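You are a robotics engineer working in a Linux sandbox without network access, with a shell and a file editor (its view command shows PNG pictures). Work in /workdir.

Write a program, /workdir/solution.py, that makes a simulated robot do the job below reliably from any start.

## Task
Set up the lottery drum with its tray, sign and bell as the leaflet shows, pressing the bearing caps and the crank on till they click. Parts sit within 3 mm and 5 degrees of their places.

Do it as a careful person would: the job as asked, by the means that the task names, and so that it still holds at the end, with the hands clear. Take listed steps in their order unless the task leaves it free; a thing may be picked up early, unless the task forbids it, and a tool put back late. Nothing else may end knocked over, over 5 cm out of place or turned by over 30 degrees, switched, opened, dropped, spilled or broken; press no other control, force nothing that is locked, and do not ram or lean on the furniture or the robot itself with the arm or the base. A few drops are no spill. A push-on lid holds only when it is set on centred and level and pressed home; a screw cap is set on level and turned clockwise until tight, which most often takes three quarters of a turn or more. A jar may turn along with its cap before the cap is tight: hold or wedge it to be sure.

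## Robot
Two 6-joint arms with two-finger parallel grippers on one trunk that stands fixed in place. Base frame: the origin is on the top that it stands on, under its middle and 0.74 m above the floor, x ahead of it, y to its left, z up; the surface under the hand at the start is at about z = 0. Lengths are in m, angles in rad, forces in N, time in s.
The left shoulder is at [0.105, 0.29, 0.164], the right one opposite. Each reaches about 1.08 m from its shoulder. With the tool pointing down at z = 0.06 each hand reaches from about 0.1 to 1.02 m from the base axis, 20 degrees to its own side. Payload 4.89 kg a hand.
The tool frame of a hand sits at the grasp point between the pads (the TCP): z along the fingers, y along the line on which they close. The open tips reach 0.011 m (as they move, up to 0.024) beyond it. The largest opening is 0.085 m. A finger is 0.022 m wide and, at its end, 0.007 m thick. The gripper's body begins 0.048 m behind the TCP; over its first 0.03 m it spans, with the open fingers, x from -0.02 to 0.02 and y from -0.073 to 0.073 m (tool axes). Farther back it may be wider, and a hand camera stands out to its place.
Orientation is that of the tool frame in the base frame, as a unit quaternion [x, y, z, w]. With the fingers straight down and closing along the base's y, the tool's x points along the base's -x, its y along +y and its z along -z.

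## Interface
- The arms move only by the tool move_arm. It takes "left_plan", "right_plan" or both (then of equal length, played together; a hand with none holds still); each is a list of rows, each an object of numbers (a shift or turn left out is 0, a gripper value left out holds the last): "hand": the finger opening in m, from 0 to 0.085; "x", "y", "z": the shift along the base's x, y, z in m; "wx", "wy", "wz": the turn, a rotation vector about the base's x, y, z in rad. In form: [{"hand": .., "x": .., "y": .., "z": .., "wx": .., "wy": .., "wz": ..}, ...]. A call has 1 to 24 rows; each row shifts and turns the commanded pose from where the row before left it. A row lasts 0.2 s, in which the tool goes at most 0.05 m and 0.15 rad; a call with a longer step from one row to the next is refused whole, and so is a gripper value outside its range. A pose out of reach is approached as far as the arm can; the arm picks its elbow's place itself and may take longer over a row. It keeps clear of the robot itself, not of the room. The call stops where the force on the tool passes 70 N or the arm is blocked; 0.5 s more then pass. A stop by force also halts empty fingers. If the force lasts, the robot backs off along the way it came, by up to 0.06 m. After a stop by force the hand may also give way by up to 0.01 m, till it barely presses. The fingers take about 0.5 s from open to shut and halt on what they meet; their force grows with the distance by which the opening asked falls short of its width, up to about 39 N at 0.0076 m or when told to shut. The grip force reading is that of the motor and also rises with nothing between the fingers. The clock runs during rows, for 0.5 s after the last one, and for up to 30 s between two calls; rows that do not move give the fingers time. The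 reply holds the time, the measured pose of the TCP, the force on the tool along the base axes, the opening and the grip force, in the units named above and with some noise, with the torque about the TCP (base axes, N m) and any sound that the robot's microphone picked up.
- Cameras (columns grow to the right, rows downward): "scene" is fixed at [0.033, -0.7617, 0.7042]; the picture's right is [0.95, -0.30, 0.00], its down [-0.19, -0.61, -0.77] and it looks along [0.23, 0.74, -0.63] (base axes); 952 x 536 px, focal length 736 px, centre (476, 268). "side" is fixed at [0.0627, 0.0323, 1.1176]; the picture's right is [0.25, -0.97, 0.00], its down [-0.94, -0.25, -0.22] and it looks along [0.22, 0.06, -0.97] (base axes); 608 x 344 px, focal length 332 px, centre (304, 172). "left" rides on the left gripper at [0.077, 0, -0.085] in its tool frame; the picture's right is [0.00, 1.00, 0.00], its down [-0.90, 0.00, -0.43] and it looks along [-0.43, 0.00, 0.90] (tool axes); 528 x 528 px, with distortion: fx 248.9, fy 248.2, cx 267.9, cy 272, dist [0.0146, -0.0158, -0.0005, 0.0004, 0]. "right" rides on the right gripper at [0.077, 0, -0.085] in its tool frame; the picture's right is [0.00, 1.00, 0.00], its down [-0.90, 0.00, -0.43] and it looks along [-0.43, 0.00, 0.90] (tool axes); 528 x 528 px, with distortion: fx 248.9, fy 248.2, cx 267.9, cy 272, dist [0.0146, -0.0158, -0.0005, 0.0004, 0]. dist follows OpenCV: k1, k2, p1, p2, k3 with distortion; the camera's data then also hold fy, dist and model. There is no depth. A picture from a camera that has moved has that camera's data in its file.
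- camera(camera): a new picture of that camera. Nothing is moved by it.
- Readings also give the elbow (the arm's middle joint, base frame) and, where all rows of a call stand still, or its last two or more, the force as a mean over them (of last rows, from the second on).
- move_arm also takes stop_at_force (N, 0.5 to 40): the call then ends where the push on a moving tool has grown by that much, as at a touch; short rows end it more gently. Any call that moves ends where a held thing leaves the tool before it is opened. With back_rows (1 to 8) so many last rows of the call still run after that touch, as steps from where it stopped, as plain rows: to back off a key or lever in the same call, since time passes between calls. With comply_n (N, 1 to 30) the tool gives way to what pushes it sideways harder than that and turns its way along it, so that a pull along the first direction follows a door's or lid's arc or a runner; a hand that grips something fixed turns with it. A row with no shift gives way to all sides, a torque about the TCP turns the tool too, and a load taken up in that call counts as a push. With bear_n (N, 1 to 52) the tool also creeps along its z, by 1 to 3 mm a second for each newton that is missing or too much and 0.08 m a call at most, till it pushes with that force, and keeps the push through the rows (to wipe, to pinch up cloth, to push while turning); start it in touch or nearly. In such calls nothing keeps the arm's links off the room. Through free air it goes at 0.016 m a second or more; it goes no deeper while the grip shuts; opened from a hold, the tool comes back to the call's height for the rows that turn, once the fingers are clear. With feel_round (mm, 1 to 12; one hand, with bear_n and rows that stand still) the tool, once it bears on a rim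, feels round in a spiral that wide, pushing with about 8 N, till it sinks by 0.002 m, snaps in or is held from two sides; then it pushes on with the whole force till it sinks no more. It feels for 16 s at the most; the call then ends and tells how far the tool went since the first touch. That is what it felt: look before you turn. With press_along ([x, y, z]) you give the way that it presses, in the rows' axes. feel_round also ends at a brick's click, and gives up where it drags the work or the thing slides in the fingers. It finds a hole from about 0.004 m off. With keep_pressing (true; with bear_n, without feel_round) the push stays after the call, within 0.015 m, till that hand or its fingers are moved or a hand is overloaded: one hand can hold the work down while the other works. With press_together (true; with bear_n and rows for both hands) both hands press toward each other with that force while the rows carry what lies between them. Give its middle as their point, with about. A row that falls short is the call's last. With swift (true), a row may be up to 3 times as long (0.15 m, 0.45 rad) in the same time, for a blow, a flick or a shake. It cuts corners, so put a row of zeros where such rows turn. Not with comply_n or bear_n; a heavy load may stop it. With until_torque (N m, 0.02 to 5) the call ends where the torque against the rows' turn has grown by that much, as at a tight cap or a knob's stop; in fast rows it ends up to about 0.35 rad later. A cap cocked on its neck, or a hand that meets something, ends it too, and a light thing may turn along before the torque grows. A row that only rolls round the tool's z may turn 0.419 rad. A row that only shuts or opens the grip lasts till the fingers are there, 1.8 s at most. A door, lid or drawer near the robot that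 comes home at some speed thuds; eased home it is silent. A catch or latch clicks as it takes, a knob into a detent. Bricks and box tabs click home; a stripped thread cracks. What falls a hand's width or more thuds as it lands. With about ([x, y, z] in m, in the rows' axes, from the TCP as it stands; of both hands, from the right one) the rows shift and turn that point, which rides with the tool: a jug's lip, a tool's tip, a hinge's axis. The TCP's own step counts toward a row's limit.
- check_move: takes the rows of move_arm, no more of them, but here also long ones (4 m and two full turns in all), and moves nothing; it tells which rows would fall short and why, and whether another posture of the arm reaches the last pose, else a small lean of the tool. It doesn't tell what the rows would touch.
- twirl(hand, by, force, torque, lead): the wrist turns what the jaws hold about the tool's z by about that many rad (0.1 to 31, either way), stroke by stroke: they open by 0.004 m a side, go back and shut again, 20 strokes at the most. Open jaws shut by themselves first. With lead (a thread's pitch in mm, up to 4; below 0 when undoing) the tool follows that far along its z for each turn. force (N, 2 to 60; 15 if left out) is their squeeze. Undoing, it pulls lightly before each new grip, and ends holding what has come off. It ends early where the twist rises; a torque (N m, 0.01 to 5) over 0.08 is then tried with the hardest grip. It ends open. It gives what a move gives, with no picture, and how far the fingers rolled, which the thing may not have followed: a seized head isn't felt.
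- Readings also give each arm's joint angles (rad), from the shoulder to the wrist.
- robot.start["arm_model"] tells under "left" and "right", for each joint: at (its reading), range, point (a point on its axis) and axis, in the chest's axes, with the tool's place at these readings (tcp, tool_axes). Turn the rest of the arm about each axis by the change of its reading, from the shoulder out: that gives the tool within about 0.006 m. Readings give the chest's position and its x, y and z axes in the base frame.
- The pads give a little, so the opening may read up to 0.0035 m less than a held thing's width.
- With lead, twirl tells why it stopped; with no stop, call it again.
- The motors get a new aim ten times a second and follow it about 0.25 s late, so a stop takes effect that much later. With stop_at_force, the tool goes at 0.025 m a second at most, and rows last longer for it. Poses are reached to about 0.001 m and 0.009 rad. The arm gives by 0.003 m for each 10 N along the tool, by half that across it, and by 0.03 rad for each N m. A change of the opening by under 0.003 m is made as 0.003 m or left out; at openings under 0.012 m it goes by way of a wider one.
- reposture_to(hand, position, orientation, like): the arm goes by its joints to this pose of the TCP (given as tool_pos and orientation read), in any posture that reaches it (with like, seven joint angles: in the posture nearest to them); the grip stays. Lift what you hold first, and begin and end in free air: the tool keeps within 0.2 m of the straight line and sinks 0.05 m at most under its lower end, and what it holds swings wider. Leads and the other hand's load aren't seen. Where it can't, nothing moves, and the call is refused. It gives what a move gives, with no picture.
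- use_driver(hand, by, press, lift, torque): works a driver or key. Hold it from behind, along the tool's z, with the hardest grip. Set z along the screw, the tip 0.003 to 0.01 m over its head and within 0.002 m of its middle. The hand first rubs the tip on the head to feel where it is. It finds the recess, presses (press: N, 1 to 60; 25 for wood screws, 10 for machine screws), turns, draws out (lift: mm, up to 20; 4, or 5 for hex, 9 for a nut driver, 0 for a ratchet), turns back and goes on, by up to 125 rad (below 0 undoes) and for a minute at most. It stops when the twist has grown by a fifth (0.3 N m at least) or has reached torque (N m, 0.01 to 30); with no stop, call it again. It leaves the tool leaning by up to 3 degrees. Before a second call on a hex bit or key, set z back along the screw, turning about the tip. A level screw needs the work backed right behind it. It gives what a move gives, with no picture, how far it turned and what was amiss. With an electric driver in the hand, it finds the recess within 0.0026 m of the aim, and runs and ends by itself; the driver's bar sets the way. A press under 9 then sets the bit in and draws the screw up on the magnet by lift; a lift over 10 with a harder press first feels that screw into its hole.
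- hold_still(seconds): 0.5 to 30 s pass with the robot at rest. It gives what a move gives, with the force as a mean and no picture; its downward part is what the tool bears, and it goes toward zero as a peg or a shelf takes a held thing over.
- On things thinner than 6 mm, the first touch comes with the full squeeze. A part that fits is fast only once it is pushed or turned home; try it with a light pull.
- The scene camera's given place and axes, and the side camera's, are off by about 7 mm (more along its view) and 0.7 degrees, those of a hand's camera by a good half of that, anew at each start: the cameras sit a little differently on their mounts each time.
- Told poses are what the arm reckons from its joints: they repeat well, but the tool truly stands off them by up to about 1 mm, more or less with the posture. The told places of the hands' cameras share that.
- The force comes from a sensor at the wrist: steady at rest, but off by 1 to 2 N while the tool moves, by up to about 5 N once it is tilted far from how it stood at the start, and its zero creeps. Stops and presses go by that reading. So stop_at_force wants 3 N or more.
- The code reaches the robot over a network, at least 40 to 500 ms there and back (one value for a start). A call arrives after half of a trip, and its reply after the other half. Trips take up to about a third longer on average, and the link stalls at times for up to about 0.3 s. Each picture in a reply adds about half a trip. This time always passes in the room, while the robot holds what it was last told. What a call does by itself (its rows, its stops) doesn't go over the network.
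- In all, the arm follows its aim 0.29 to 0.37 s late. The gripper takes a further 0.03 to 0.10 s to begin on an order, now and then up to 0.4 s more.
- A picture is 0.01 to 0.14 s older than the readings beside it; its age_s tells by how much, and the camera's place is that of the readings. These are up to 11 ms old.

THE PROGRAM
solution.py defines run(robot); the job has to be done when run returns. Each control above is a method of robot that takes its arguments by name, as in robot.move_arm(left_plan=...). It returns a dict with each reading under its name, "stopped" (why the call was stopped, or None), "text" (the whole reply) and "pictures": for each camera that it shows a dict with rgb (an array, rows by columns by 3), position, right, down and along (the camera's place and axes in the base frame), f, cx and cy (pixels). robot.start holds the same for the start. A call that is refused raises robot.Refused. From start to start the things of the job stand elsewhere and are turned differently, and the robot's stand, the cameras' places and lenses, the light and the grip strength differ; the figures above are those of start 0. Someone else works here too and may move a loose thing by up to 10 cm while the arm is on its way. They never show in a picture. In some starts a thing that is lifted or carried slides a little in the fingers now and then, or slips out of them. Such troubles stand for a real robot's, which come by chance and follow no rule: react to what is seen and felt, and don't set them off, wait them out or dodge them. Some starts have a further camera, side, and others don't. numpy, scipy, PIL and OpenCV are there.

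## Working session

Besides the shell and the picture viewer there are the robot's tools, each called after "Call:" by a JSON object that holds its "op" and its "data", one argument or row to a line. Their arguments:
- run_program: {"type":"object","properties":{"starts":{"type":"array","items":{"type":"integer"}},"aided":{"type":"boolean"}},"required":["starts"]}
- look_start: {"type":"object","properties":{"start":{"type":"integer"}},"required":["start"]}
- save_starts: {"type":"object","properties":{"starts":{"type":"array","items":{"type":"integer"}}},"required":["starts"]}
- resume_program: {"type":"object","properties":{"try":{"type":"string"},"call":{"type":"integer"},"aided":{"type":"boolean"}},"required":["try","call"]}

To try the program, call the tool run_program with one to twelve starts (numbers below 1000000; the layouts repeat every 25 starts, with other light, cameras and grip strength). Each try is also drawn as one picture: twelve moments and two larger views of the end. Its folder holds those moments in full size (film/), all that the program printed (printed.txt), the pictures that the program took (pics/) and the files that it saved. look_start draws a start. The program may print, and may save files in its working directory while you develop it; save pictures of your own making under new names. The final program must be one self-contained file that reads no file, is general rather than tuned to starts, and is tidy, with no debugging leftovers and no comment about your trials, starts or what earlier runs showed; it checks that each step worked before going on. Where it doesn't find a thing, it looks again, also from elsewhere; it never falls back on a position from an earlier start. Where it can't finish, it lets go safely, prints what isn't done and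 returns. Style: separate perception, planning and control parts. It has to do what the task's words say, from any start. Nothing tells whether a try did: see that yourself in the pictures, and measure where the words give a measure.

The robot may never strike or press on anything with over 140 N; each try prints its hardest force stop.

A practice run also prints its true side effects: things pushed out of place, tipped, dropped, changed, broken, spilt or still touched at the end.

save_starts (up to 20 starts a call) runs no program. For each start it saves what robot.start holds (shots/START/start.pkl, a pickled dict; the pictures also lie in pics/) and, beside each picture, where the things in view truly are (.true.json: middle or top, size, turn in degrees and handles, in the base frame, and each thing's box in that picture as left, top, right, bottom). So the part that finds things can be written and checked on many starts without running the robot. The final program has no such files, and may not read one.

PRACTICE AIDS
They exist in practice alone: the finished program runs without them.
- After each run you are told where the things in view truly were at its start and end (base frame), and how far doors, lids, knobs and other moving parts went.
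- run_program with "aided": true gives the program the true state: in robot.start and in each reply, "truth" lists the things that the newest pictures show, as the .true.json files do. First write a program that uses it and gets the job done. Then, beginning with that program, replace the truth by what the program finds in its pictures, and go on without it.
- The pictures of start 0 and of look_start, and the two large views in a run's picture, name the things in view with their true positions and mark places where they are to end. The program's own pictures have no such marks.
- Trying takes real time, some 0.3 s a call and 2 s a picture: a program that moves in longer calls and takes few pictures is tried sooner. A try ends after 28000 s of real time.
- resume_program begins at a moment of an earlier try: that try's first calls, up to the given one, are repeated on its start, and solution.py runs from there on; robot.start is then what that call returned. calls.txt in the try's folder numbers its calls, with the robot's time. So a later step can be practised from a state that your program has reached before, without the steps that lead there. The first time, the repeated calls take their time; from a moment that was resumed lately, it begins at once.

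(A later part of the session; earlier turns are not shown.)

```bash
cd /workdir; cat src/e_planning.py
```

```text
# =============================================================================
# Planning
# =============================================================================

FAR = 0.04            # clearances are not measured beyond this
TRAVEL_MARGIN = 0.02  # kept on the way from one place to another
WORK_MARGIN = 1.2 * MM
ARM_PADDING = 0.008
SHOULDER_ROOM = 0.082
TABLE_MIDDLE = 0.36 * X
JOINT_LEVERS = np.array([0.6, 0.6, 0.45, 0.3, 0.3, 0.1])


class Space:
    """What one arm has to stay clear of: table, walls, things, itself and, if its joints are given, the other arm."""

    def __init__(self, hand, walls=(), bodies=(), other_joints=None, other_opening=WIDEST, other_load=None,
                 pans=(-np.pi, np.pi), shunned=(), mishaps=()):
        self.hand, self.pans, self.shunned, self.mishaps = hand, pans, shunned, mishaps
        self.planes = np.array([(0, 0, 1, 0)] + list(walls), float)
        tools, balls = forward(OTHER[hand], np.zeros(6) if other_joints is None else other_joints)
        counted = LINK_OF_BALL <= (1 if other_joints is None else len(LINKS))
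        self.other_balls, self.other_radii = balls[0, counted], (BALL_RADII + BALL_MARGINS)[counted]
        bodies = list(bodies)
        if other_joints is not None:
            bodies.append((gripper(other_opening), tools[0]))
        if other_load is not None:
            bodies.append((other_load[0], tools[0] @ other_load[1]))
        self.bodies = [(shape, inverse(pose)) for shape, pose in bodies]

    def clearance(self, joints, opening, load=None, table=True):
        """The least room around arm, gripper and load, for each row of joint angles."""
        joints = np.atleast_2d(joints)
        tools, balls = forward(self.hand, joints)
        probes = gripper(opening).probes
        if load is not None:
            probes = np.vstack([probes, place(load[1], load[0].probes)])
        points = np.einsum("nij,mj->nmi", tools[:, :3, :3], probes) + tools[:, None, :3, 3]
        middle = probes.mean(axis=0)
        middles, spread = tools[:, :3, :3] @ middle + tools[:, :3, 3], np.linalg.norm(probes - middle, axis=1).max()
        moving = np.flatnonzero(LINK_OF_BALL >= 3)[2:]
        links, radii = balls[:, moving], BALL_RADII[moving] + ARM_PADDING
        wide = radii + np.clip(BALL_MARGINS[moving] - ARM_PADDING / 2, 0, 0.02)

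        room = np.where((joints[:, 0] > self.pans[0]) & (joints[:, 0] < self.pans[1]), FAR, -FAR)
        for posture in self.shunned:
            room[np.abs(joints - posture) @ JOINT_LEVERS < 0.05] = -FAR
        for plane in self.planes[0 if table else 1:]:
            room = np.min([room, (points @ plane[:3] + plane[3]).min(axis=1),
                           (links @ plane[:3] + plane[3] - radii).min(axis=1)], axis=0)
        for shape, into in self.bodies:
            rows = np.flatnonzero(shape.within(place(into, middles), spread + FAR))
            local = place(into, points[rows])
            near = shape.within(local, FAR)
            np.minimum.at(room, rows[near.nonzero()[0]], shape.distance(local[near]))
            local = place(into, links)
            near = shape.within(local, wide.max() + FAR)
            np.minimum.at(room, near.nonzero()[0], shape.distance(local[near]) - wide[near.nonzero()[1]])

        own = np.isin(LINK_OF_BALL, (0, 1, 2, 3, 5))
        others = np.broadcast_to(self.other_balls, (len(tools),) + self.other_balls.shape)
        centres = np.concatenate([others, balls[:, own]], axis=1)
        sizes = np.r_[self.other_radii, (BALL_RADII + BALL_MARGINS)[own]]
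        rows, picks = np.nonzero(np.linalg.norm(centres - middles[:, None], axis=2) < sizes + spread + FAR)
        np.minimum.at(room, rows, np.linalg.norm(points[rows] - centres[rows, picks, None], axis=2).min(axis=1) - sizes[picks])
        apart = np.linalg.norm(links[:, :, None] - self.other_balls, axis=3) - radii[:, None] - self.other_radii
        wrist, trunk = LINK_OF_BALL >= 6, LINK_OF_BALL <= 3
        folded = (np.linalg.norm(balls[:, wrist, None] - balls[:, None, trunk], axis=3)
                  - BALL_RADII[wrist, None] - BALL_RADII[trunk])
        return np.min([room, apart.min(axis=(1, 2)), folded.min(axis=(1, 2))], axis=0)

    def room_along(self, poses, opening, load=None):
        """The least clearance over some poses of the tool; negative where one is out of reach."""
        path = reach_all(self.hand, poses)
        return -1.0 if path is None else self.clearance(path, opening, load).min()


def free_pans(hand, pan, bodies):
    """How far an arm can pan each way from an angle before its low shoulder comes too near one of some things."""
    pans = pan + np.arange(-150, 151) * 0.02
    shoulders = forward(hand, pans[:, None] * np.eye(6)[0])[1][:, LINK_OF_BALL == 2][:, -1]
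    points = np.vstack([place(pose, shape.probes) for shape, pose in bodies])
    points = points[np.linalg.norm(points - shoulders.mean(axis=0), axis=1) < UPPER_ARM_SIDE + 1.2 * SHOULDER_ROOM]
    room = np.linalg.norm(shoulders[:, None] - points, axis=2).min(axis=1, initial=1.0)
    barred = pans[room < min(SHOULDER_ROOM, room[150] - 0.5 * MM)]
    return barred[barred < pan].max(initial=-np.pi), barred[barred > pan].min(initial=np.pi)


def between(start, end, step=0.01):
    """Evenly spaced poses on the straight way from one pose to another, both included."""
    way, spin = end[:3, 3] - start[:3, 3], rotation_between(start, end)
    count = max(1, int(np.ceil(max(np.linalg.norm(way), 0.15 * np.linalg.norm(spin)) / step - 1e-6)))
    return [shift(*way * share) @ turn(spin * share, start[:3, 3]) @ start for share in np.linspace(0, 1, count + 1)]


def reach_all(hand, poses):
    """Joint angles for a run of poses, or None unless the arm can go through them without a flip."""
    path = [joints_for(hand, pose) for pose in poses]
    if any(joints is None for joints in path) or np.abs(np.diff(path, axis=0)).max(initial=0) > 1.0:
        return None


def sweep(start, end):
    return np.linspace(start, end, 2 + int(np.abs(end - start) @ JOINT_LEVERS / 0.025))


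def _rise(space, joints, opening, load, lowest):
    """The free way up from a posture, if need be back from under something first: joint angles, heights and clearances."""
    pose, ways = forward(space.hand, joints)[0][0], []
    for back in (0, 4, 8):
        poses = [backed_off(pose, 0.01 * step) for step in range(back + 1)]
        poses += [shift(z=up) @ poses[-1] for up in np.arange(0.01, 0.46 - poses[-1][2, 3], 0.01)]
        path = [joints]
        for reached in (joints_for(space.hand, pose) for pose in poses[1:]):
            if reached is None or np.abs(reached - path[-1]).max() > 0.5:
                break
            path.append(reached)
        room = space.clearance(path, opening, load)
        free = np.logical_and.accumulate(room >= min(room[0] - 1.5 * MM, 4 * MM))
        end = 1 + np.flatnonzero(free & (room >= min(room[free].max() - MM, TRAVEL_MARGIN)))[-1]
        ways.append((np.array(path[:end]), np.array(poses)[:end, 2, 3], room[:end]))
        if room[end - 1] >= TRAVEL_MARGIN or poses[end - 1][2, 3] >= lowest:
            break
    return max(ways, key=lambda way: way[2][-1])


def _detour(free_part, start, goal):
    """Grows a tree of free moves from each end until they meet.  Gives the corners of the way, or None."""
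    random, trees = np.random.default_rng(0), ([[start]], [[goal]])
    for turn_number in range(240):
        target = start + random.uniform() * (goal - start) + random.normal(size=6) * (0.4, 0.3, 0.4, 0.4, 0.3, 0.9)
        target, ends = np.clip(target, JOINT_LOW + 0.15, JOINT_HIGH - 0.15), []
        for tree in trees[::1 if turn_number % 2 else -1]:
            branch = min(tree, key=lambda way: np.abs(way[-1] - target) @ JOINT_LEVERS)
            reached = free_part(branch[-1], target)
            tree.append(branch + [reached])
            ends.append(reached)
            target = reached
        if np.array_equal(*ends):
            way, corners = trees[0][-1] + trees[1][-1][-2::-1], [0]
            while corners[-1] < len(way) - 1:
                corners.append(next(k for k in range(len(way) - 1, corners[-1], -1) if k == corners[-1] + 1
                                    or np.array_equal(free_part(way[corners[-1]], way[k]), way[k])))
            return [way[k] for k in corners]
    return None


def plan_route(space, start, goal, opening, load=None, lowest=0.0):
    """A free way in joint angles: up, across and down.  Gives the tool's poses and their clearances, or None."""
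    if space.clearance(goal, opening, load) < -MM:
        return None
    rises = [_rise(space, joints, opening, load, lowest) for joints in (start, goal)]
    lowest = max(lowest, min(heights[0] for _, heights, _ in rises))
    for extra, search in ((0, False), (0.03, False), (0.07, False), (0.12, False), (0.2, False), (0.06, True)):
        tops = [min(np.searchsorted(heights, lowest + extra - 5 * MM), len(heights) - 1) for _, heights, _ in rises]
        up, down = (path[:top + 1] for (path, _, _), top in zip(rises, tops))
        floor = min(lowest, *(heights[top] for (_, heights, _), top in zip(rises, tops))) - 0.025
        margin = TRAVEL_MARGIN
        if search:
            margin = min(0.6 * margin, *(room[top] - 1.5 * MM for (_, _, room), top in zip(rises, tops)))

        def free_part(a, b):
            way = sweep(a, b)
            free = (space.clearance(way, opening, load) >= margin) & (forward(space.hand, way)[0][:, 2, 3] >= floor)
            return b if free.all() else way[max(np.argmin(free) - 2, 0)]

        corners = [up[-1], down[-1]]
        if free_part(*corners) is not corners[1]:
            corners = _detour(free_part, *corners) if search else None
        if corners is not None:
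            path = np.vstack([up[:-1]] + [sweep(a, b)[:-1] for a, b in zip(corners, corners[1:])] + [down[::-1]])
            return forward(space.hand, path)[0], space.clearance(path, opening, load)
    return None


@functools.lru_cache(maxsize=4)
def parks(space):
    """Free joint angles, high over the table, where an arm can wait."""
    options = np.array([(pan, lift, bend, lift + bend, np.pi / 2, 0.0)
                        for lift, bend in ((-0.25, 1.4), (0.0, 1.05), (0.0, 0.65))
                        for pan in (-0.85, -0.45, 0.0, 0.45, 0.95, 1.35)])
    return options[space.clearance(options, WIDEST) > TRAVEL_MARGIN]


def plan_park(hand, options, work, opening, other_opening=WIDEST, load=None):
    """Of the other arm's options, the first that leaves this hand's work most room; and that room."""
    best = None, -1.0
    for option in options:
        room = Space(hand, other_joints=option, other_opening=other_opening).clearance(work, opening, load, table=False).min()
        if room > best[1] + 3 * MM:
            best = option, room
        if room >= FAR:
            break
    return best


def room_left(spaces, hand, work, opening):
    """How much room the other arm can leave a hand in some postures."""
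    return plan_park(hand, parks(spaces[OTHER[hand]]), work, opening)[1]


def rank_poses(space, poses, costs, now, opening, load=None, margin=0.6 * TRAVEL_MARGIN):
    """The free ones of some poses of the tool, each with its cost, which counts the way there and the lack of room."""
    options = [(joints, pose, cost) for pose, cost in zip(poses, costs)
               for joints in [joints_for(space.hand, pose)] if joints is not None]
    rooms = space.clearance([option[0] for option in options], opening, load) if options else []
    return [(cost + 0.15 * np.abs(joints - now).max() + 2 * (1 - room / FAR) + 0.3 * strain(joints), pose)
            for (joints, pose, cost), room in zip(options, rooms) if room > margin]


def looks_at(point, height, bodies, earlier=(), across=None):
    """Poses of the tool at a height whose camera takes in a point, and their costs.

    Upright ones cost least; those cost more that have something in the way, that repeat an earlier eye's direction,
    or that do not look along a given line.
    """
    poses, costs = [], []
    tilts = np.array([(0, 0, 0), (0, 20, 0), (0, -20, 0), (25, 0, 0), (-25, 0, 0), (0, 40, 0), (0, -40, 0)]) * DEG
    for bearing, tilt, aside in itertools.product(np.arange(12) * 30 * DEG, tilts, (0.0, 0.07)):
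        pose = shift(*point) @ turn(bearing * Z) @ turn(tilt) @ DOWN @ shift(x=-aside)
        pose = backed_off(pose, (pose[2, 3] - height) / pose[2, 2])
        eye = place(pose, CAMERA[:3, 3])
        alike = max([unit(eye - point) @ unit(other - point) for other in earlier], default=0.0)
        askew = 0.0 if across is None else 1 - abs(unit(eye - point) @ across)
        poses.append(pose)
        costs.append(0.8 * np.linalg.norm(tilt) + 12 * max(alike - 0.86, 0) + 5 * askew)
    sights = np.linspace(point, [place(pose, CAMERA[:3, 3]) for pose in poses], 16)[2:]
    blocked = room_among(sights.reshape(-1, 3), bodies).reshape(14, -1).min(axis=0)
    return poses, np.array(costs) + 2 * np.clip(1 - blocked / 0.015, 0, 1.5)


Grasp = namedtuple("Grasp", "tool width cost")
Carry = namedtuple("Carry", "hand grasp opening target cost")
STEEP, STEEPEST = 56 * DEG, 80 * DEG  # how far a hand may lean to fit a part, and to right one
RELEASE_GAP, STAND_OFF, LIFT = 0.011, 0.06, 0.021


def _bite(shape, tool, width):
    """The area, in square millimetres, over which each pad of a hand at a pose lies on a shape."""
    pad = grid_of(Area(shift(z=fingertip(width) - 0.01) @ turn(90 * DEG * X), (10.5 * MM, 9.5 * MM)), MM).reshape(-1, 3)
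    return min((shape.distance(place(tool, pad + side * (width / 2 - 1.5 * MM) * Y)) < 0).sum() for side in (-1, 1))


def grasps_of(shape, grips):
    """All the tool's poses in a part's own frame that some grips allow."""
    grasps = []
    for grip in grips:
        across = Z if abs(grip.axis[2]) < 0.5 else X
        for roll, closing in itertools.product(np.arange(24) * 15 * DEG, (grip.axis, -grip.axis)):
            along = turn(roll * grip.axis)[:3, :3] @ across
            for rank, depth in enumerate(grip.depths):
                origin = np.array(grip.point) * MM + (depth * MM - fingertip(grip.width * MM)) * along
                tool = frame(np.c_[np.cross(closing, along), closing, along], origin)
                bite = _bite(shape, tool, grip.width * MM)
                if bite > 15:
                    grasps.append(Grasp(tool, grip.width * MM, grip.cost + 0.25 * min(rank, 2) + 1.5 * max(1 - bite / 60, 0)))
    return grasps


def backed_off(tool, distance):
    return tool @ shift(z=-distance)


def strain(joints):
    """A cost that grows as joints come near their limits."""
    spare = np.minimum(joints - JOINT_LOW, JOINT_HIGH - joints)
    return np.maximum(1 - spare / 0.25, 0).sum()


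def grasp_room(space, shape, pose, grasp, opening, taking=False):
    """The clearance of a hand that takes a part from a pose, or that lowers it there and lets go."""
    tool, lifted = pose @ grasp.tool, shift(z=LIFT) @ pose @ grasp.tool
    if shape.distance(place(grasp.tool, gripper(opening).probes)).min() < 2.5 * MM:
        return -1.0
    room = space.room_along([backed_off(tool, back) for back in (0, 0.02, 0.04, STAND_OFF)], opening)
    if room < WORK_MARGIN:
        return room
    above = space.room_along([shift(z=up) @ tool for up in (0, 0.015, 0.04, 0.07, 0.1)], grasp.width)
    if taking and above < WORK_MARGIN:
        way = [backed_off(lifted, back) for back in (0, 0.02, 0.05, 0.08)]
        above = space.room_along(way + [shift(z=0.05) @ way[-1]], grasp.width, (shape, inverse(grasp.tool)))
    return min(room, above)


def work_of(hand, *tools):
    """The joint angles at, behind and over some poses of the tool, which the other arm has to leave free."""
    steps = ((0, 0), (0, 0.06), (STAND_OFF, 0), (STAND_OFF, 0.08), (0, 0.13), (0, 0.2))
    poses = [shift(z=up) @ backed_off(tool, back) for tool in tools for back, up in steps]
    return np.array([joints for joints in (joints_for(hand, pose) for pose in poses) if joints is not None])


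def release_opening(grasp):
    return min(grasp.width + RELEASE_GAP, WIDEST)


def _effort(space, tool, steepest):
    """What it costs a hand to work at a pose; more where that has gone wrong before, infinite where it cannot."""
    joints = joints_for(space.hand, tool) if slant(tool) < steepest else None
    if joints is None:
        return np.inf
    gaps = [gap(tool, other) for other in space.mishaps]
    repeats = sum(0.2 + 0.3 * (angle < 20 * DEG) for distance, angle in gaps if distance < 0.025)
    return slant(tool) + max(slant(tool) - STEEP, 0) + 0.3 * strain(joints) + repeats


def anyhow(hand, target, tool):
    """No condition on the hand and pose with which a part comes to a target."""
    return True


def plan_carry(spaces, shape, grasps, pose, targets, leads_on=anyhow, steepest=STEEP):
    """The best hand, grasp and target for taking a part from its pose to one of the targets, or None."""
    options = []
    for grasp, hand in itertools.product(grasps, spaces):
        pick = pose @ grasp.tool
        cost = grasp.cost + _effort(spaces[hand], pick, steepest) + 0.6 * abs(pick[1, 3] - ARM_FOOT[1] * MIRROR[hand][1])
        for target in targets if np.isfinite(cost) else []:
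            total = cost + _effort(spaces[hand], target @ grasp.tool, steepest) + 0.05 * gap(pose, target)[1]
            options += [Carry(hand, grasp, min(grasp.width + spare, WIDEST), target, total + extra)
                        for spare, extra in ((0.02, 0), (RELEASE_GAP, 0.3)) if np.isfinite(total)]
    known, best = {}, None

    def room_at(where, option, opening):
        key = (option.hand, id(where), id(option.grasp), opening)
        if key not in known:
            known[key] = grasp_room(spaces[option.hand], shape, where, option.grasp, opening, where is pose)
        return known[key]

    for option in sorted(options, key=lambda option: option.cost):
        if best is not None and option.cost > best.cost - 0.15:
            break
        hand, tools = option.hand, (pose @ option.grasp.tool, option.target @ option.grasp.tool)
        room = room_at(pose, option, option.opening)
        if room > WORK_MARGIN:
            room = min(room, room_at(option.target, option, release_opening(option.grasp)))
        cost = option.cost + 1.2 * max(1 - room / (6 * MM), 0)
        if room > WORK_MARGIN and (best is None or cost < best.cost):
            room = min(room_left(spaces, hand, work_of(hand, tool), option.opening) for tool in tools)
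            cost += 1.0 - room / FAR
            if room > 5 * MM and (best is None or cost < best.cost) and leads_on(hand, option.target, tools[1]):
                best = option._replace(cost=cost)
    return best


def plan_put(space, load, targets, leads_on=anyhow):
    """The best of some targets for a part that is already in the hand, or None."""
    grasp, options = load.grasp._replace(tool=inverse(load.pose)), []
    for target in targets:
        cost = _effort(space, target @ grasp.tool, STEEPEST)
        room = grasp_room(space, load.shape, target, grasp, release_opening(grasp)) if np.isfinite(cost) else -1.0
        if room > -MM:
            options.append((cost + 1.2 * max(1 - room / (6 * MM), 0) + 0.3 * gap(target, load.target)[1], target))
    return next((target for _, target in sorted(options, key=first)
                 if leads_on(space.hand, target, target @ grasp.tool)), None)


def free_stops(kind, points, bodies):
    """For each of the few roomiest of some points on the table: the poses in which a part can be set down there."""
    room = room_among(points + 0.01 * Z, bodies)
    worth = np.minimum(room, 0.11) - 0.15 * np.linalg.norm(points - TABLE_MIDDLE, axis=1)
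    worth[room < kind.shape.radius + 0.02] = -np.inf
    for _ in range(4):
        if np.isfinite(worth.max()):
            spot = points[worth.argmax()]
            worth[np.linalg.norm(points - spot, axis=1) < 0.12] = -np.inf
            yield [shift(*spot) @ rest for rest in headings(kind.rests, [SAME], 45 * DEG)]


def usable(spaces, shape, grasps, poses, leads_on=anyhow, steepest=STEEP):
    """Those of some grasps with which a hand can hold a part at one of some poses."""
    return [grasp for grasp in grasps if any(
        grasp_room(space, shape, pose, grasp, release_opening(grasp), True) > WORK_MARGIN and leads_on(hand, pose, pose @ grasp.tool)
        for pose in poses if slant(pose @ grasp.tool) < steepest for hand, space in spaces.items())]


def plan_relay(spaces, kind, fitting, pose, targets, stops, leads_on):
    """A carry to one of some groups of stops, or None.

    From there the part can be taken on to a target with one of the fitting grasps, or else be righted.
    """
    def uprightness(stop):
        return round(max(stop[2, :3] @ target[2, :3] for target in targets), 1)

    def carry_to(groups, grasps, goals, *terms):
        known = {}

        def goes_on(hand, stop, tool):
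            if id(stop) not in known and len(known) < 40:
                known[id(stop)] = plan_carry(spaces, kind.shape, grasps, stop, goals, *terms)
            return known.get(id(stop)) is not None

        return next(filter(None, (plan_carry(spaces, kind.shape, taking, pose, group, goes_on, STEEPEST) for group in groups)), None)

    every = grasps_of(kind.shape, [*kind.grips, *kind.spares])
    taking = usable(spaces, kind.shape, every, [pose], anyhow, STEEPEST)
    stops = [list(group) for here in stops for _, group in itertools.groupby(sorted(here, key=uprightness), uprightness)]
    stops.sort(key=lambda group: -uprightness(group[0]))
    if not taking or not stops:
        return None
    return (carry_to(stops, fitting, targets, leads_on)
            or carry_to([group for group in stops if uprightness(group[0]) < 0.9],
                        usable(spaces, kind.shape, every, stops[0], anyhow, STEEPEST), stops[0], anyhow, STEEPEST))


Drag = namedtuple("Drag", "hand tool way")


def _ways_out(points, bodies):
    """The best few level ways along which a part, given by points on it, can slide into the open; each with its cost."""
    least, ways = min(room_among(points, bodies).min(), 0) - 2 * MM, []
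    for direction in [turn(angle * Z)[:3, 0] for angle in np.arange(24) * 15 * DEG]:
        options = []
        for way in np.arange(0.01, 0.24, 0.01)[:, None] * direction:
            rooms = [np.minimum(room_among(points + way + up * Z, bodies), 0.04 + up / 2) for up in (0, 0.04, 0.1)]
            if rooms[0].min() < least:
                break
            far = np.linalg.norm(points.mean(axis=0) + way - TABLE_MIDDLE)
            options.append((4 * far + 3 * np.linalg.norm(way) - 25 * (np.mean(rooms) + np.min(rooms)), way))
        ways += sorted(options[2:], key=first)[:1] + options[3:4]
    return sorted(ways, key=first)[:8]


def plan_drag(spaces, shape, pose, bodies):
    """A pose of a shut hand with its fingertips on a part, and a way along which to draw it into the open; or None."""
    ways, middle = _ways_out(place(pose, shape.probes), bodies), place(pose, shape.skin.mean(axis=0))
    tops = shape.skin[shape.skin_normals @ pose[2, :3] > 0.7]
    tops = place(pose, tops[~shape.hides(tops + MM * pose[2, :3], pose[2, :3])])
    tops = tops[np.unique(np.round((tops - middle) / 0.018), axis=0, return_index=True)[1]]
    tilts, touches = np.array([(0, 0, 0), (0, 25, 0), (0, -25, 0), (20, 0, 0), (-20, 0, 0), (0, 45, 0)]) * DEG, []
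    for bearing, tilt, top, hand in itertools.product(np.arange(12) * 30 * DEG, tilts, tops, spaces):
        tool = turn(bearing * Z) @ turn(tilt) @ DOWN
        corners = place(tool, gripper(0).corners)
        tool = shift(*top - corners[corners[:, 2] < corners[:, 2].min() + MM].mean(axis=0)) @ tool
        touches.append((_effort(spaces[hand], tool, STEEP) + 25 * np.linalg.norm((top - middle)[:2]), hand, tool))
    best = np.inf, None
    for cost, hand, tool in sorted(touches, key=first):
        if not ways or cost + ways[0][0] > best[0] - 0.2 or np.isinf(cost):
            break
        if (spaces[hand].room_along(between(tool, shift(z=0.1) @ tool, 0.035), 0) > 2 * MM
                and shape.distance(place(inverse(pose) @ tool, gripper(0).probes)).min() > -3 * MM):
            best = min([best] + [(cost + extra, Drag(hand, tool, way)) for extra, way in ways
                                 if spaces[hand].room_along(between(tool, shift(*way) @ tool, 0.02), 0) > 2 * MM], key=first)
    return best[1]


def cap_presses(seat, outward):
    """Poses of the shut hand with its fingertips on a cap, on the side away from the drum, and their costs."""
    tip = seat @ turn(-90 * DEG * Z) @ shift(5 * MM * outward, 0, CAP.high[2] + MM)
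    options = [(tip @ turn(roll * X) @ turn(2 * DEG * outward * Y) @ DOWN @ shift(z=-fingertip(0)) @ flip, 4 * abs(roll))
               for roll in np.array([0, 10, -10, 20, -20]) * DEG for flip in (SAME, HALF_TURN)]
    return zip(*options)


BACKING_GAP = 0.012


def backings(space, base):
    """Free poses of the shut hand with the edge of its fingertips just behind the axle's short end, best first."""
    end, options = base @ shift(DRUM.low[0] - MM, AXLE_Y * MM, AXLE_Z * MM), []
    for tilt, roll, flip in itertools.product((30, 42), (0, 20, -20, 40, -40, 55, -55), (SAME, HALF_TURN)):
        pose = end @ turn(roll * DEG * X) @ turn(-tilt * DEG * Y) @ DOWN @ shift(0.0112, 0, -fingertip(0)) @ flip
        aside = shift(*-BACKING_GAP * base[:3, 0]) @ pose
        if space.room_along([pose], 0) > 0 and space.room_along(between(aside, shift(z=0.12) @ aside, 0.03), 0) > 6 * MM:
            options.append((_effort(space, pose, np.pi), pose))
    return [pose for _, pose in sorted(options, key=first)]


def plan_backing(space, options, base, target, tool):
    """The other hand's pose behind the axle that leaves this hand room to bring the crank and slide it on, or None."""
    start, load = shift(*(STEPS["crank"].entry + 0.008) * base[:3, 0]) @ tool, (CRANK, inverse(tool) @ target)
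    way, opening = between(start, shift(z=0.2) @ start, 0.03), KINDS["crank"].grips[0].width * MM + RELEASE_GAP
    if space.room_along(way, opening, load) < 4 * MM:
        return None
    postures = [joints_for(OTHER[space.hand], pose) for pose in options]
    best, room = plan_park(space.hand, postures, reach_all(space.hand, [tool] + way), opening, 0, load)
    return next((pose for pose, joints in zip(options, postures) if joints is best and room > TRAVEL_MARGIN), None)


Stroke = namedtuple("Stroke", "hand poses angle")
DRUM_GRIP = Grip((0, 0, 0), X, 54, (-45,), 0)


def plan_stroke(spaces, axle, angle):
    """A hand's poses for turning the mounted drum by an angle, or by as much of it as can be done; or None."""
    opening = DRUM_GRIP.width * MM + RELEASE_GAP
    uprights = [grasp.tool for grasp in grasps_of(DRUM, [DRUM_GRIP]) if slant(grasp.tool) < DEG]
    for part in (angle, angle / 2, angle / 3):
        for middle, upright, hand in itertools.product(np.array([0, 12, -12, 24, -24]) * DEG, uprights, spaces):
            poses = [axle @ turn((middle + part * share) * X) @ upright for share in np.linspace(-0.5, 0.5, 17)]
            ends = [backed_off(poses[0], STAND_OFF), backed_off(poses[-1], STAND_OFF)]
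            way = [shift(z=0.05) @ ends[0], ends[0], *poses, ends[1], shift(z=0.05) @ ends[1]]
            if (max(map(slant, poses)) < STEEP and spaces[hand].room_along(way, opening) > 4 * MM
                    and room_left(spaces, hand, reach_all(hand, way), opening) > TRAVEL_MARGIN):
                return Stroke(hand, poses, part)
    return None
```

```bash
cd /workdir; cat src/f_control.py
```

```text
# =============================================================================
# Control
# =============================================================================

ROW_KEYS = ("x", "y", "z", "wx", "wy", "wz")
MOST_ROWS, LONGEST_ROW, WIDEST_TURN = 24, 0.045, 0.14
GIVE = 0.15 * MM  # for each newton across the tool; along it the arm gives twice as much


class Trouble(Exception):
    """A step has not gone as it should."""


class Arms:
    """Moves the arms and keeps their readings and the poses that they were last told."""

    def __init__(self, robot):
        self.robot = robot
        self.reading = robot.start
        self.aim = {hand: self.pose(hand) for hand in HANDS}
        self.clicks = 0

    def pose(self, hand):
        rotation = Rotation.from_quat(self.reading[hand + "_orientation"]).as_matrix()
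        return frame(rotation, self.reading[hand + "_tool_pos"])

    def joints(self, hand):
        exact = joints_for(hand, self.pose(hand))
        told = np.delete(self.reading[hand + "_joint angles"], 2)
        return exact if exact is not None and np.abs(exact - told).max() < 0.05 else told

    def force(self, hand):
        return np.array(self.reading[hand + "_wrist_force"])

    def opening(self, hand):
        return float(np.clip(self.reading[hand + "_width"], 0, WIDEST))

    def picture(self, hand):
        return self.robot.camera(camera=hand)["pictures"][hand]

    def _rows(self, hand, poses):
        steps = [np.r_[b[:3, 3] - a[:3, 3], rotation_between(a, b)] for a, b in zip([self.aim[hand]] + poses, poses)]
        return [dict(zip(ROW_KEYS, map(float, step))) for step in steps]

    def short_of(self, hand, poses):
        """The first pose on a way that the robot says it would not get to, or None."""
        picked = [poses[k] for k in np.unique(np.linspace(0, len(poses) - 1, MOST_ROWS).astype(int))]
        try:
            answer = self.robot.check_move(**{hand + "_plan": self._rows(hand, picked)})
        except self.robot.Refused:
            return None
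        row = re.search(r"row (\d+)", answer.get(hand + " hand would fall short", ""))
        return picked[int(row.group(1)) - 1] if row else None

    def play(self, plans, opening=None, **options):
        """Takes each hand through its list of poses, a row for each.  Tells why it stopped early, if it did."""
        rows = {hand: self._rows(hand, poses) for hand, poses in plans.items()}
        for hand in rows:
            if opening is not None:
                rows[hand][0]["hand"] = float(opening)
        for start in range(0, max(map(len, rows.values())), MOST_ROWS):
            call = {hand + "_plan": rows[hand][start:start + MOST_ROWS] for hand in rows}
            try:
                self.reading = self.robot.move_arm(**call, **options)
            except self.robot.Refused as refusal:
                self.aim.update({hand: self.pose(hand) for hand in plans})
                raise Trouble(f"a move was refused ({refusal})") from None
            self.clicks += bool(re.search("snap|click", str(self.reading.get("heard"))))
            if self.reading["stopped"]:
                self.aim.update({hand: self.pose(hand) for hand in plans})
                if "left the tool" in self.reading["stopped"]:
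                    raise Trouble("the hand lost its hold")
                return self.reading["stopped"]
        self.aim.update({hand: poses[-1] for hand, poses in plans.items()})
        return None

    def follow(self, hand, poses, rooms, opening=None):
        """Goes along a planned way, the slower the less room there is."""
        picked, last = [], self.aim[hand]
        for index, pose in enumerate(poses):
            if index + 1 < len(poses):
                distance, angle = gap(last, poses[index + 1])
                share = np.clip(rooms[max(0, index - 2):index + 5].min() / FAR, 0.3, 1.0)
                if distance < share * LONGEST_ROW and angle < share * WIDEST_TURN:
                    continue
            picked += rows_to(last, pose, LONGEST_ROW)
            last = pose
        self._arrive(hand, self.play({hand: picked}, opening))

    def straight(self, hand, target, step=0.02, opening=None):
        """Goes straight to a pose through free air."""
        self._arrive(hand, self.play({hand: rows_to(self.aim[hand], target, step)}, opening))

    def _arrive(self, hand, stopped):
        distance, angle = gap(self.aim[hand], self.pose(hand))
        if distance > 1.5 * MM or angle > 0.7 * DEG:
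            self.aim[hand] = self.pose(hand)
        if stopped or distance > 6 * MM or angle > 3 * DEG:
            raise Trouble(f"the {hand} hand did not get there ({stopped or 'it fell short'})")

    def feel(self, hand, target, force, step=0.004):
        """Goes straight toward a pose until it is pushed back with a force.  Tells whether it was."""
        return bool(self.play({hand: rows_to(self.aim[hand], target, step)}, stop_at_force=force))

    def set_fingers(self, hand, opening):
        self.play({hand: [self.aim[hand]] * 2}, opening)

    def rest(self, hand):
        self.play({hand: [self.aim[hand]] * 2})

    def settle(self, hand, target, point=(0, 0, 0)):
        """Nudges the hand until a point that it carries reads where a pose of the tool would have it."""
        for _ in range(3):
            pose = self.pose(hand)
            if np.linalg.norm(place(target, point) - place(pose, point)) < 0.3 * MM and gap(target, pose)[1] < 0.3 * DEG:
                return
            if self.play({hand: [target @ inverse(pose) @ self.aim[hand]] * 2}):
                raise Trouble(f"the {hand} hand was stopped")

    def nudge(self, ways, rows=1):
        """Shifts hands from wherever the robot is holding them, also against a push."""
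        self.play({hand: [shift(*way * (row + 1) / rows) @ self.aim[hand] for row in range(rows)] for hand, way in ways.items()})
        self.aim.update({hand: self.pose(hand) for hand in ways})

    def bear(self, hand, way, force):
        """Pushes along a way with a force."""
        self.play({hand: [self.aim[hand]] * 5}, bear_n=float(force), press_along=list(map(float, way)))
        self.aim[hand] = self.pose(hand)

    def creep(self, hand, step, zero, stand):
        """Shifts a hand by a step and gives way to what pushes it sideways, while the other hand keeps to its stand."""
        way, push = unit(step), self.force(hand) - zero
        lag = stand[:3, 3] - self.pose(OTHER[hand])[:3, 3]
        self.nudge({hand: step + GIVE * (push - way * (push @ way)), OTHER[hand]: way * (lag @ way)})

    def unload(self, zeros):
        """Lets hands give way until their forces read about as they did in free air."""
        for _ in range(4):
            pushes = {hand: self.force(hand) - zero for hand, zero in zeros.items()}
            if max(map(np.linalg.norm, pushes.values())) < 3:
                return
            alongs = {hand: self.pose(hand)[:3, 2] for hand in zeros}
            self.nudge({hand: GIVE * (push + alongs[hand] * (push @ alongs[hand])) for hand, push in pushes.items()}, 2)


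def rows_to(start, end, step):
    distance, angle = gap(start, end)
    count = max(1, int(np.ceil(max(distance / step, angle / min(WIDEST_TURN, 5 * step)))))
    way, spin = end[:3, 3] - start[:3, 3], rotation_between(start, end)
    return [shift(*way * share) @ turn(spin * share, start[:3, 3]) @ start for share in np.arange(1, count + 1) / count]


# A held part: its pose in the tool's frame now and when it was gripped, and where it is meant to go.
Load = namedtuple("Load", "shape pose gripped name grasp target")
CRUISE = 0.21  # hands and loads travel above all parts


class Pilot:
    """Takes the hands and their loads from place to place on planned ways, and takes their pictures."""

    def __init__(self, arms, scene):
        self.arms, self.scene = arms, scene
        self.loads = dict.fromkeys(HANDS)
        self.mounts = {hand: np.eye(4) for hand in HANDS}
        self.shunned = {hand: [] for hand in HANDS}  # postures that the robot has refused
        self.mishaps = {hand: [] for hand in HANDS}  # poses of the tool at which work has gone wrong
        # The shoulders swing no farther over the table until it is known where the tall things stand.
        self.least_pans = {hand: min(arms.joints(hand)[0], 0) - 0.03 for hand in HANDS}
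        self.leeway = 0.0

    def obstacles(self, *left_out):
        leaflet = self.scene.poses.get("leaflet")
        fixed = [] if leaflet is None else [(NEXT_PLACE, leaflet @ shift(y=-self.leeway)), (NEXT_STAND, leaflet)]
        return self.scene.bodies(*left_out) + fixed + [(MAST, SAME)]

    def space(self, hand, *left_out, alone=False, beside=None):
        """A hand's space without some things, with the other arm as it stands, in another posture, or away."""
        arms, other = self.arms, OTHER[hand]
        posture = arms.joints(other) if beside is None else beside
        arm = (None, WIDEST, None) if alone else (posture, arms.opening(other), self.loads[other])
        low, high = free_pans(hand, arms.joints(hand)[0], self.obstacles())
        pans = max(low, self.least_pans.get(hand, low)), high
        return Space(hand, self.scene.walls, self.obstacles(*left_out), *arm, pans, self.shunned[hand], self.mishaps[hand])

    def spaces(self, *left_out):
        return {hand: self.space(hand, *left_out, alone=True) for hand in HANDS}

    def view(self, hand, picture=None):
        bodies = [(MAST, SAME)] + [(gripper(self.arms.opening(h)), self.arms.pose(h)) for h in HANDS] + self.carried(hand)
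        balls = np.vstack([forward(h, self.arms.joints(h))[1][0] for h in HANDS]), np.tile(BALL_RADII, 2)
        return View(picture or self.arms.picture(hand), self.arms.pose(hand), self.mounts[hand], bodies, balls)

    def carried(self, *left_out):
        return [(load.shape, self.arms.pose(hand) @ load.pose) for hand, load in self.loads.items() if load and hand not in left_out]

    def cruise(self, hand):
        """The height of the tool at which what hangs under it passes over everything."""
        load = self.loads[hand]
        if "leaflet" not in self.scene.poses:
            return 0.42
        return CRUISE + (place(load.pose, load.shape.corners)[:, 2].max() if load else 0.02)

    def route(self, hand, joints, opening, beside=None):
        space = self.space(hand, beside=beside)
        return plan_route(space, self.arms.joints(hand), joints, opening, self.loads[hand], self.cruise(hand))

    def go_over(self, hand, goal, opening=None):
        """Takes a hand to a pose or to joint angles; where these are low, only as far as the top of the way down."""
        joints = goal if np.ndim(goal) == 1 else joints_for(hand, goal)
        width = max(self.arms.opening(hand), opening or 0)
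        if opening is not None and self.space(hand).clearance(self.arms.joints(hand), width) > TRAVEL_MARGIN:
            width = opening
        for _ in range(4 if joints is not None else 0):
            route = self.route(hand, joints, width)
            if route is None:
                break
            poses, rooms = route
            barred = self.arms.short_of(hand, poses)
            if barred is None:
                aside = np.linalg.norm(poses[:, :2, 3] - poses[-1, :2, 3], axis=1) > 0.1 * MM
                sinking = np.append(np.diff(poses[:, 2, 3]) < 0, True) & ~aside & (poses[:, 2, 3] < self.cruise(hand) + 5 * MM)
                top = min(np.flatnonzero(~sinking).max(initial=-1) + 2, len(poses))
                roomy = np.argmax(rooms[:top] > 8 * MM) if width > self.arms.opening(hand) + MM else 0
                if roomy:
                    self.arms.follow(hand, poses[:roomy + 1], rooms[:roomy + 1])
                return self.arms.follow(hand, poses[roomy:top], rooms[roomy:top], opening)
            self.shun(hand, barred)
        raise Trouble(f"there is no free way for the {hand} hand")

    def come_down(self, hand, goal):
        """Lowers a hand to a pose under it, ready to stop at a touch."""
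        if gap(self.arms.aim[hand], goal)[0] < MM:
            return
        start = self.arms.aim[hand]
        if self.space(hand).room_along(between(start, goal), self.arms.opening(hand), self.loads[hand]) < -MM:
            raise Trouble(f"the way down is not free for the {hand} hand")
        if self.arms.feel(hand, goal, 8, 0.005):
            self.arms.straight(hand, start, 0.01)
            raise Trouble(f"the {hand} hand was stopped on its way down")

    def go(self, hand, goal, opening=None):
        self.go_over(hand, goal, opening)
        if np.ndim(goal) == 2:
            self.come_down(hand, goal)

    def shun(self, hand, pose):
        joints = joints_for(hand, pose)
        if joints is not None:
            self.shunned[hand].append(joints)

    def park(self, hand, work=()):
        """Takes an arm to where it leaves the other one room, also for going to some postures.  Tells whether it did."""
        arms, other, now = self.arms, OTHER[hand], self.arms.joints(hand)
        options, work = parks(self.space(hand)), np.vstack([arms.joints(other), *work])
        options = sorted(options, key=lambda option: np.abs(option - now) @ JOINT_LEVERS + max(option[0] - 0.45, 0))
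        options = [now] * bool(arms.pose(hand)[2, 3] > 0.4) + options
        for postures in [np.vstack([work, sweep(work[0], work[-1])])] + [work] * 3:
            posture, room = plan_park(other, options, postures, WIDEST)
            if room < (-0.01 if postures is work else TRAVEL_MARGIN):
                continue
            options = [option for option in options if option is not posture]
            if self.route(other, work[-1], 0.0, posture) is not None:
                with contextlib.suppress(Trouble):
                    if posture is not now:
                        self.go(hand, posture)
                    return room > 4 * MM
        return False

    def make_way(self, hand, *tools):
        """Parks the other arm so that this hand can get to some poses; this one goes first if it is in the way."""
        other, space = OTHER[hand], self.space(hand, alone=True)
        work = sorted(work_of(hand, *tools), key=lambda joints: space.clearance(joints, 0.0, self.loads[hand])[0])
        if not self.park(other, work) and work:
            wanted, _ = plan_park(hand, parks(self.space(other, alone=True)), work, WIDEST)
            self.park(hand, [] if wanted is None else [wanted])
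            self.park(other, work)

    @contextlib.contextmanager
    def working_at(self, hand, tool):
        """Makes way for work at a pose, and keeps the pose in mind if the work goes wrong."""
        try:
            yield self.make_way(hand, tool)
        except Trouble:
            self.mishaps[hand].append(tool)
            raise

    def go_to_best(self, hands, poses, costs, opening=None, margin=0.6 * TRAVEL_MARGIN):
        """Takes one of some hands to the best of some poses that it can get to.  Gives that hand and pose."""
        spaces, widths = self.spaces(), {hand: max(self.arms.opening(hand), opening or 0) for hand in hands}
        options = [(cost + 0.3 * (self.arms.pose(hand)[2, 3] > 0.4), hand, pose) for hand in hands for cost, pose in
                   rank_poses(spaces[hand], poses, costs, self.arms.joints(hand), widths[hand], self.loads[hand], margin)]
        free = ((hand, pose) for _, hand, pose in sorted(options, key=first)
                if room_left(spaces, hand, work_of(hand, pose), widths[hand]) > margin)
        for hand, pose in itertools.islice(free, 4):
            with contextlib.suppress(Trouble):
                self.make_way(hand, pose)
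                self.go(hand, pose, opening)
                return hand, pose
        raise Trouble("no hand can get there")
```

```bash
cd /workdir; cat src/g_lookout.py
```

```text
# Likeness from which a thing counts as found without a closer look, as confirmed, and as worth a closer look.
SURE, CONFIRMED, LIKELY = 0.62, 0.5, 0.36
WIDE_LOOK, NEAR_LOOK, CLOSER_LOOKS = 0.36, 0.17, 10
# Seen from the leaflet: the part of the table on which the kit lies, and the spots at which to look for it.
KIT_AREA, KIT_EDGE, TABLE_FRONT, TABLE_BACK = Area(shift(-0.29, 0.035), (0.33, 0.5)), -0.43, -0.7, 0.08
SPOTS = ((-0.26, -0.22), (-0.26, 0.28), (-0.48, 0.14), (-0.12, 0.33), (-0.42, 0.42), (-0.48, -0.18), (-0.3, 0.03), (-0.1, -0.3))


class Lookout:
    """Finds the things with the hands' cameras and keeps the scene up to date."""

    def __init__(self, pilot):
        self.pilot, self.arms, self.scene = pilot, pilot.arms, pilot.scene
        self.hatch_known = False

    def around(self, *left_out):
        return self.scene.bodies(*left_out) + self.pilot.carried()

    def kit_area(self):
        return KIT_AREA._replace(middle=self.scene.poses["leaflet"] @ KIT_AREA.middle)

    def spots(self):
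        return [place(self.scene.poses["leaflet"], (x, y, 0.02)) for x, y in SPOTS]

    def look_at(self, point, height, left_out=(), earlier=(), across=None):
        """A new view of a point from a height, from another side than some earlier views or along a line across a face."""
        bodies = self.scene.bodies(*left_out) + [(MAST, SAME), (ARM_FEET, SAME)]
        hands = [hand for hand in HANDS if not self.pilot.loads[hand]]
        hand, _ = self.pilot.go_to_best(hands, *looks_at(point, height, bodies, [view.eye for view in earlier], across), WIDEST)
        return self.pilot.view(hand)

    def survey(self):
        """Finds the leaflet, the walls and all things of the kit, and calibrates the cameras on the base."""
        arms, pilot, scene = self.arms, self.pilot, self.scene
        views = [pilot.view(hand, arms.robot.start["pictures"].get(hand)) for hand in HANDS]
        arms.nudge({hand: (0.45 - arms.aim[hand][2, 3]) * Z for hand in HANDS}, 8)
        views += [pilot.view(hand) for hand in HANDS]
        views += self._find_leaflet()
        scene.walls = walls_around(scene.poses["leaflet"], views)
        views += [self.look_at(spot, WIDE_LOOK) for spot in self.spots()[:2]]
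        self.find("base", views, sure=CONFIRMED)
        for hand in sorted(HANDS, key=lambda hand: arms.pose(hand)[2, 3]):
            views += self._calibrate(hand)
        for name in ("rack", "drum", "bell", "tray", "crank", "cap 1", "cap 2"):
            with contextlib.suppress(Trouble):
                self.find(name, views)
            if name == "bell":
                pilot.least_pans.clear()

    def _find_leaflet(self):
        views = []
        for y, tilt in ((-0.14, 20), (-0.02, 20), (-0.25, 30), (0.08, 30)):
            poses = [shift(x, y + aside, 0.42) @ turn(-tilt * DEG * Y) @ DOWN for x in (0.36, 0.33) for aside in (0, -0.05, -0.1)]
            free = rank_poses(self.pilot.space("right"), poses, 0.1 * np.arange(6), self.arms.joints("right"), WIDEST)
            if free:
                self.pilot.go("right", min(free, key=first)[1])
                views.append(self.pilot.view("right"))
                score, pose = search_leaflet(views)
                if score > 0.45:
                    self.scene.add("leaflet", pose)
                    return views
        raise Trouble("the leaflet is not to be seen")

    def _calibrate(self, hand):
        """Corrects where a hand's camera sits, from three views of the base that differ by a roll of the wrist."""
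        base, views = self.scene.poses["base"], []
        poses = [shift(*base[:2, 3] + (x, y), 0.27) @ DOWN for x in (-0.04, 0, 0.04, 0.08, 0.12) for y in (-0.04, 0, 0.04)]
        self.pilot.go_to_best([hand], poses, [5 * np.linalg.norm(pose[:2, 3] - base[:2, 3]) for pose in poses])
        posture = self.arms.joints(hand)
        for roll in (-1.9, 0.0, 1.9) if posture[5] < 0 else (1.9, 0.0, -1.9):
            with contextlib.suppress(Trouble):
                self.pilot.go(hand, np.r_[posture[:5], roll])
            views.append(self.pilot.view(hand))
        others = self.around("base")
        self.scene.move("base", fit(BASE, base, views, others, reaches=(10, 6, 3, 2.5), calibrate=True))
        return views

    def _sought(self, name):
        """The shape to look for under a name, and the things that may hide it."""
        scene = self.scene
        shape = scene.whole(name) if name in scene.poses else FULL_RACK if name == "rack" else kind_of(name).shape
        return shape, self.around(*scene.group(name)) + [(MAST, SAME), (ARM_FEET, SAME)]

    def _may_have_fallen(self, name):
        return name in STEPS and name in self.scene.poses

    def _search(self, name, views, area, leaning=False):
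        """Likely poses of a thing, with all that sits on it, in an area.  With leaning, also those that overlap others."""
        scene, (shape, others), kind, fallen = self.scene, self._sought(name), kind_of(name), self._may_have_fallen(name)
        rests = headings(kind.rests if fallen else kind.rests[:1], kind.twins if shape is kind.shape else [SAME])

        def possible(pose):
            x, y, _ = place(inverse(scene.poses["leaflet"]) @ pose, shape.centre)
            return (TABLE_FRONT < x < TABLE_BACK and (y > KIT_EDGE or name in scene.poses)
                    and (leaning or room_among(place(pose, shape.probes), others).min() > -6 * MM))

        found = search(shape, rests, views, area, others, *[scene.floor] * fallen)
        return sorted([entry for entry in found if possible(entry[1])], reverse=True,
                      key=lambda entry: entry[0] + 0.06 * (entry[1][2, :3] @ scene.poses.get(name, rests[0])[2, :3] > 0.9))

    def _closer(self, name, pose):
        """Looks at a likely pose from several sides.  Gives the best pose around there, its likeness and the views."""
        (shape, others), fallen = self._sought(name), self._may_have_fallen(name)
        point, views = place(pose, shape.centre), []
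        for _ in range(2 + fallen):
            views.append(self.look_at(point, NEAR_LOOK + 0.1 * (shape.radius > 0.08), self.scene.group(name), views))
        found = self._search(name, views, Area(shift(*point[:2]), (0.03 + shape.radius,) * 2)) + [polish(shape, pose, views, others)]
        if not fallen:
            return *max(found, key=first), views
        found += [judged(shape, niche, views, others, SEATED) for niche in self.scene.niches(name)]
        found += [(score - 0.04, pose) for score, pose in search_tumbled(shape, views, point, others)]
        score, pose = max(found, key=first)
        return score, self._right_way_up(name, pose, views) if score > CONFIRMED else pose, views

    def _right_way_up(self, name, pose, views):
        """Of a part's pose and the same upside down, the one in which its plain patch looks plain."""
        patch = PLAIN_PATCHES.get(name.split()[0])
        if patch is None:
            return pose
        centre = kind_of(name).shape.centre
        poses = [pose, pose @ turn(np.pi * Y, centre)]
        if not any(unevenness(patch, pose, views) for pose in poses):
            with contextlib.suppress(Trouble):
                views.append(self.look_at(place(pose, centre), NEAR_LOOK, [name], across=pose[:3, :3] @ patch.normals[0]))
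        return min(poses, key=lambda pose: min(unevenness(patch, pose, views), default=0.15) - 0.01 * pose[2, 2])

    def find(self, name, views=None, sure=SURE):
        """Looks for a thing, first where it was last and then all over the table, until the pictures confirm it."""
        scene, views, checked, best = self.scene, [] if views is None else views, [], (CONFIRMED, None)
        spots, shape, fallen = self.spots()[2 if views else 0:], kind_of(name).shape, self._may_have_fallen(name)
        plainness = 0.1 * name.startswith("cap")  # many things look a little like a cap
        if name in scene.poses:
            last = place(scene.poses[name], shape.centre) * (1, 1, 0) + 0.02 * Z
            spots = [last, last] + sorted(spots, key=lambda spot: np.linalg.norm(spot - last))
        for spot in [None] * bool(views) + spots:
            with contextlib.suppress(Trouble):
                if spot is not None:
                    views.append(self.look_at(spot, 0.28, scene.group(name), views[-2:]))
                area = self.kit_area() if spot is None else Area(shift(*spot[:2]), (0.2, 0.2))
                for score, pose in self._search(name, views, area, fallen)[:4 + 2 * fallen]:
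                    # A part that leans on something looks little like one that lies flat.
                    least = min(0.12 + 0.03 * len(checked), LIKELY) if fallen else LIKELY
                    point = place(pose, shape.centre)
                    if score < least or any(np.linalg.norm(point - old) < max(0.025, 0.8 * shape.radius * fallen) for old in checked):
                        continue
                    if score < sure + plainness:
                        if len(checked) >= CLOSER_LOOKS:
                            continue
                        checked.append(point)
                        score, pose, close = self._closer(name, pose)
                        views += close
                    best = max(best, (score, pose), key=first)
                    if score > CONFIRMED + 2 * plainness + 0.05 * fallen:
                        return self._enter(name, pose)
        if best[1] is None:
            raise Trouble(f"the {name} is not to be found")
        return self._enter(name, best[1])

    def _enter(self, name, pose):
        scene = self.scene
        seated = self._may_have_fallen(name) and scene.sits(name, pose)
        if name == "drum":
            self.hatch_known = not self._may_have_fallen(name)
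        if name in scene.poses:
            scene.move(name, pose)
        elif name == "rack":
            for part, seat in RACK_PLACES.items():
                scene.add(part, pose @ seat, "rack")
        scene.add(name, pose, ("drum" if name == "crank" else "base") if seated else None)
        scene.doubtful.discard(name)
        if seated:
            scene.centre(name)

    def clear_doubts(self):
        """Finds again what was not where it had been."""
        scene = self.scene
        for name in [name for name in ("base", "rack", *STEPS) if name in scene.doubtful and name in scene.poses]:
            if scene.holders[name]:
                self.find("rack" if scene.holders[name] == "rack" else "base")
                if self.shows(name, self.views_of(name, 2)) > LIKELY:
                    scene.doubtful.discard(name)
                    continue
            self.find(name, sure=1.0)

    def views_of(self, name, count):
        shape, pose, views = kind_of(name).shape, self.scene.poses[name], []
        top = place(pose, shape.corners)[:, 2].max()
        for _ in range(count):
            views.append(self.look_at(place(pose, shape.centre), max(top + 0.08, NEAR_LOOK), self.scene.group(name), views))
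        return views

    def shows(self, name, views):
        """How well some views show a thing at the place where it is taken to be."""
        return judged(kind_of(name).shape, self.scene.poses[name], views, self.around(name), SEATED)[0]

    def confirm(self, name, views):
        """Makes sure that a part sits in its place; where some views leave a doubt, by two close ones."""
        if self.shows(name, views) < CONFIRMED and self.shows(name, self.views_of(name, 2)) < LIKELY:
            self.scene.doubtful.add(name)
            raise Trouble(f"the {name} is not to be seen in its place")

    def measure(self, name, views):
        """Takes a thing's exact pose from close views."""
        shape, others = kind_of(name).shape, self.around(name)
        pose = fit(shape, self.scene.poses[name], views, others)
        if likeness(shape, pose, views, others)[0] < LIKELY:
            self.scene.doubtful.add(name)
            raise Trouble(f"the {name} is not where it was")
        self.scene.move(name, pose)

    def review(self, view):
        """Checks the loose things in a view, and follows up those that have been moved."""
        scene, moved = self.scene, []
        for name in [name for name, holder in scene.holders.items() if holder is None and name != "leaflet"]:
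            shape, pose, others = kind_of(name).shape, scene.poses[name], self.around(name)
            if likeness(shape, pose, [view], others)[1] < 0.3 or self.shows(name, [view]) > LIKELY:
                continue
            for score, found in self._search(name, [view], Area(shift(*pose[:2, 3]), (0.13, 0.13)))[:1]:
                if score > CONFIRMED + 0.1 and np.linalg.norm(place(found, shape.centre) - place(pose, shape.centre)) > 4 * MM:
                    scene.move(name, found)
                    moved.append(name)
        if moved:
            raise Trouble(f"the {' and the '.join(moved)} had been moved")

    def drum_roll(self, span):
        """Looks how far the mounted drum is turned from where the leaflet shows it.  An unseen hatch is taken to be below."""
        scene, views = self.scene, self.views_of("drum", 2)
        self.measure("base", views)
        others = self.around(*scene.group("drum"))
        score, pose = search_roll(scene.whole("drum"), scene.seat("drum") @ turn(scene.roll_of("drum") * X), views, others, span)
        if score < LIKELY:
            raise Trouble("the drum is not to be seen on its posts")
        if not self.hatch_known and "crank" not in scene.group("drum"):
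            contrasts, faces = hatch_contrasts(pose, views), pose @ DRUM_FACES
            self.hatch_known = contrasts.max() > 0.08
            pose = faces[np.argmax(contrasts if self.hatch_known else -faces[:, 2, 2])]
        scene.move("drum", pose)
        scene.centre("drum")
        return scene.roll_of("drum")
```

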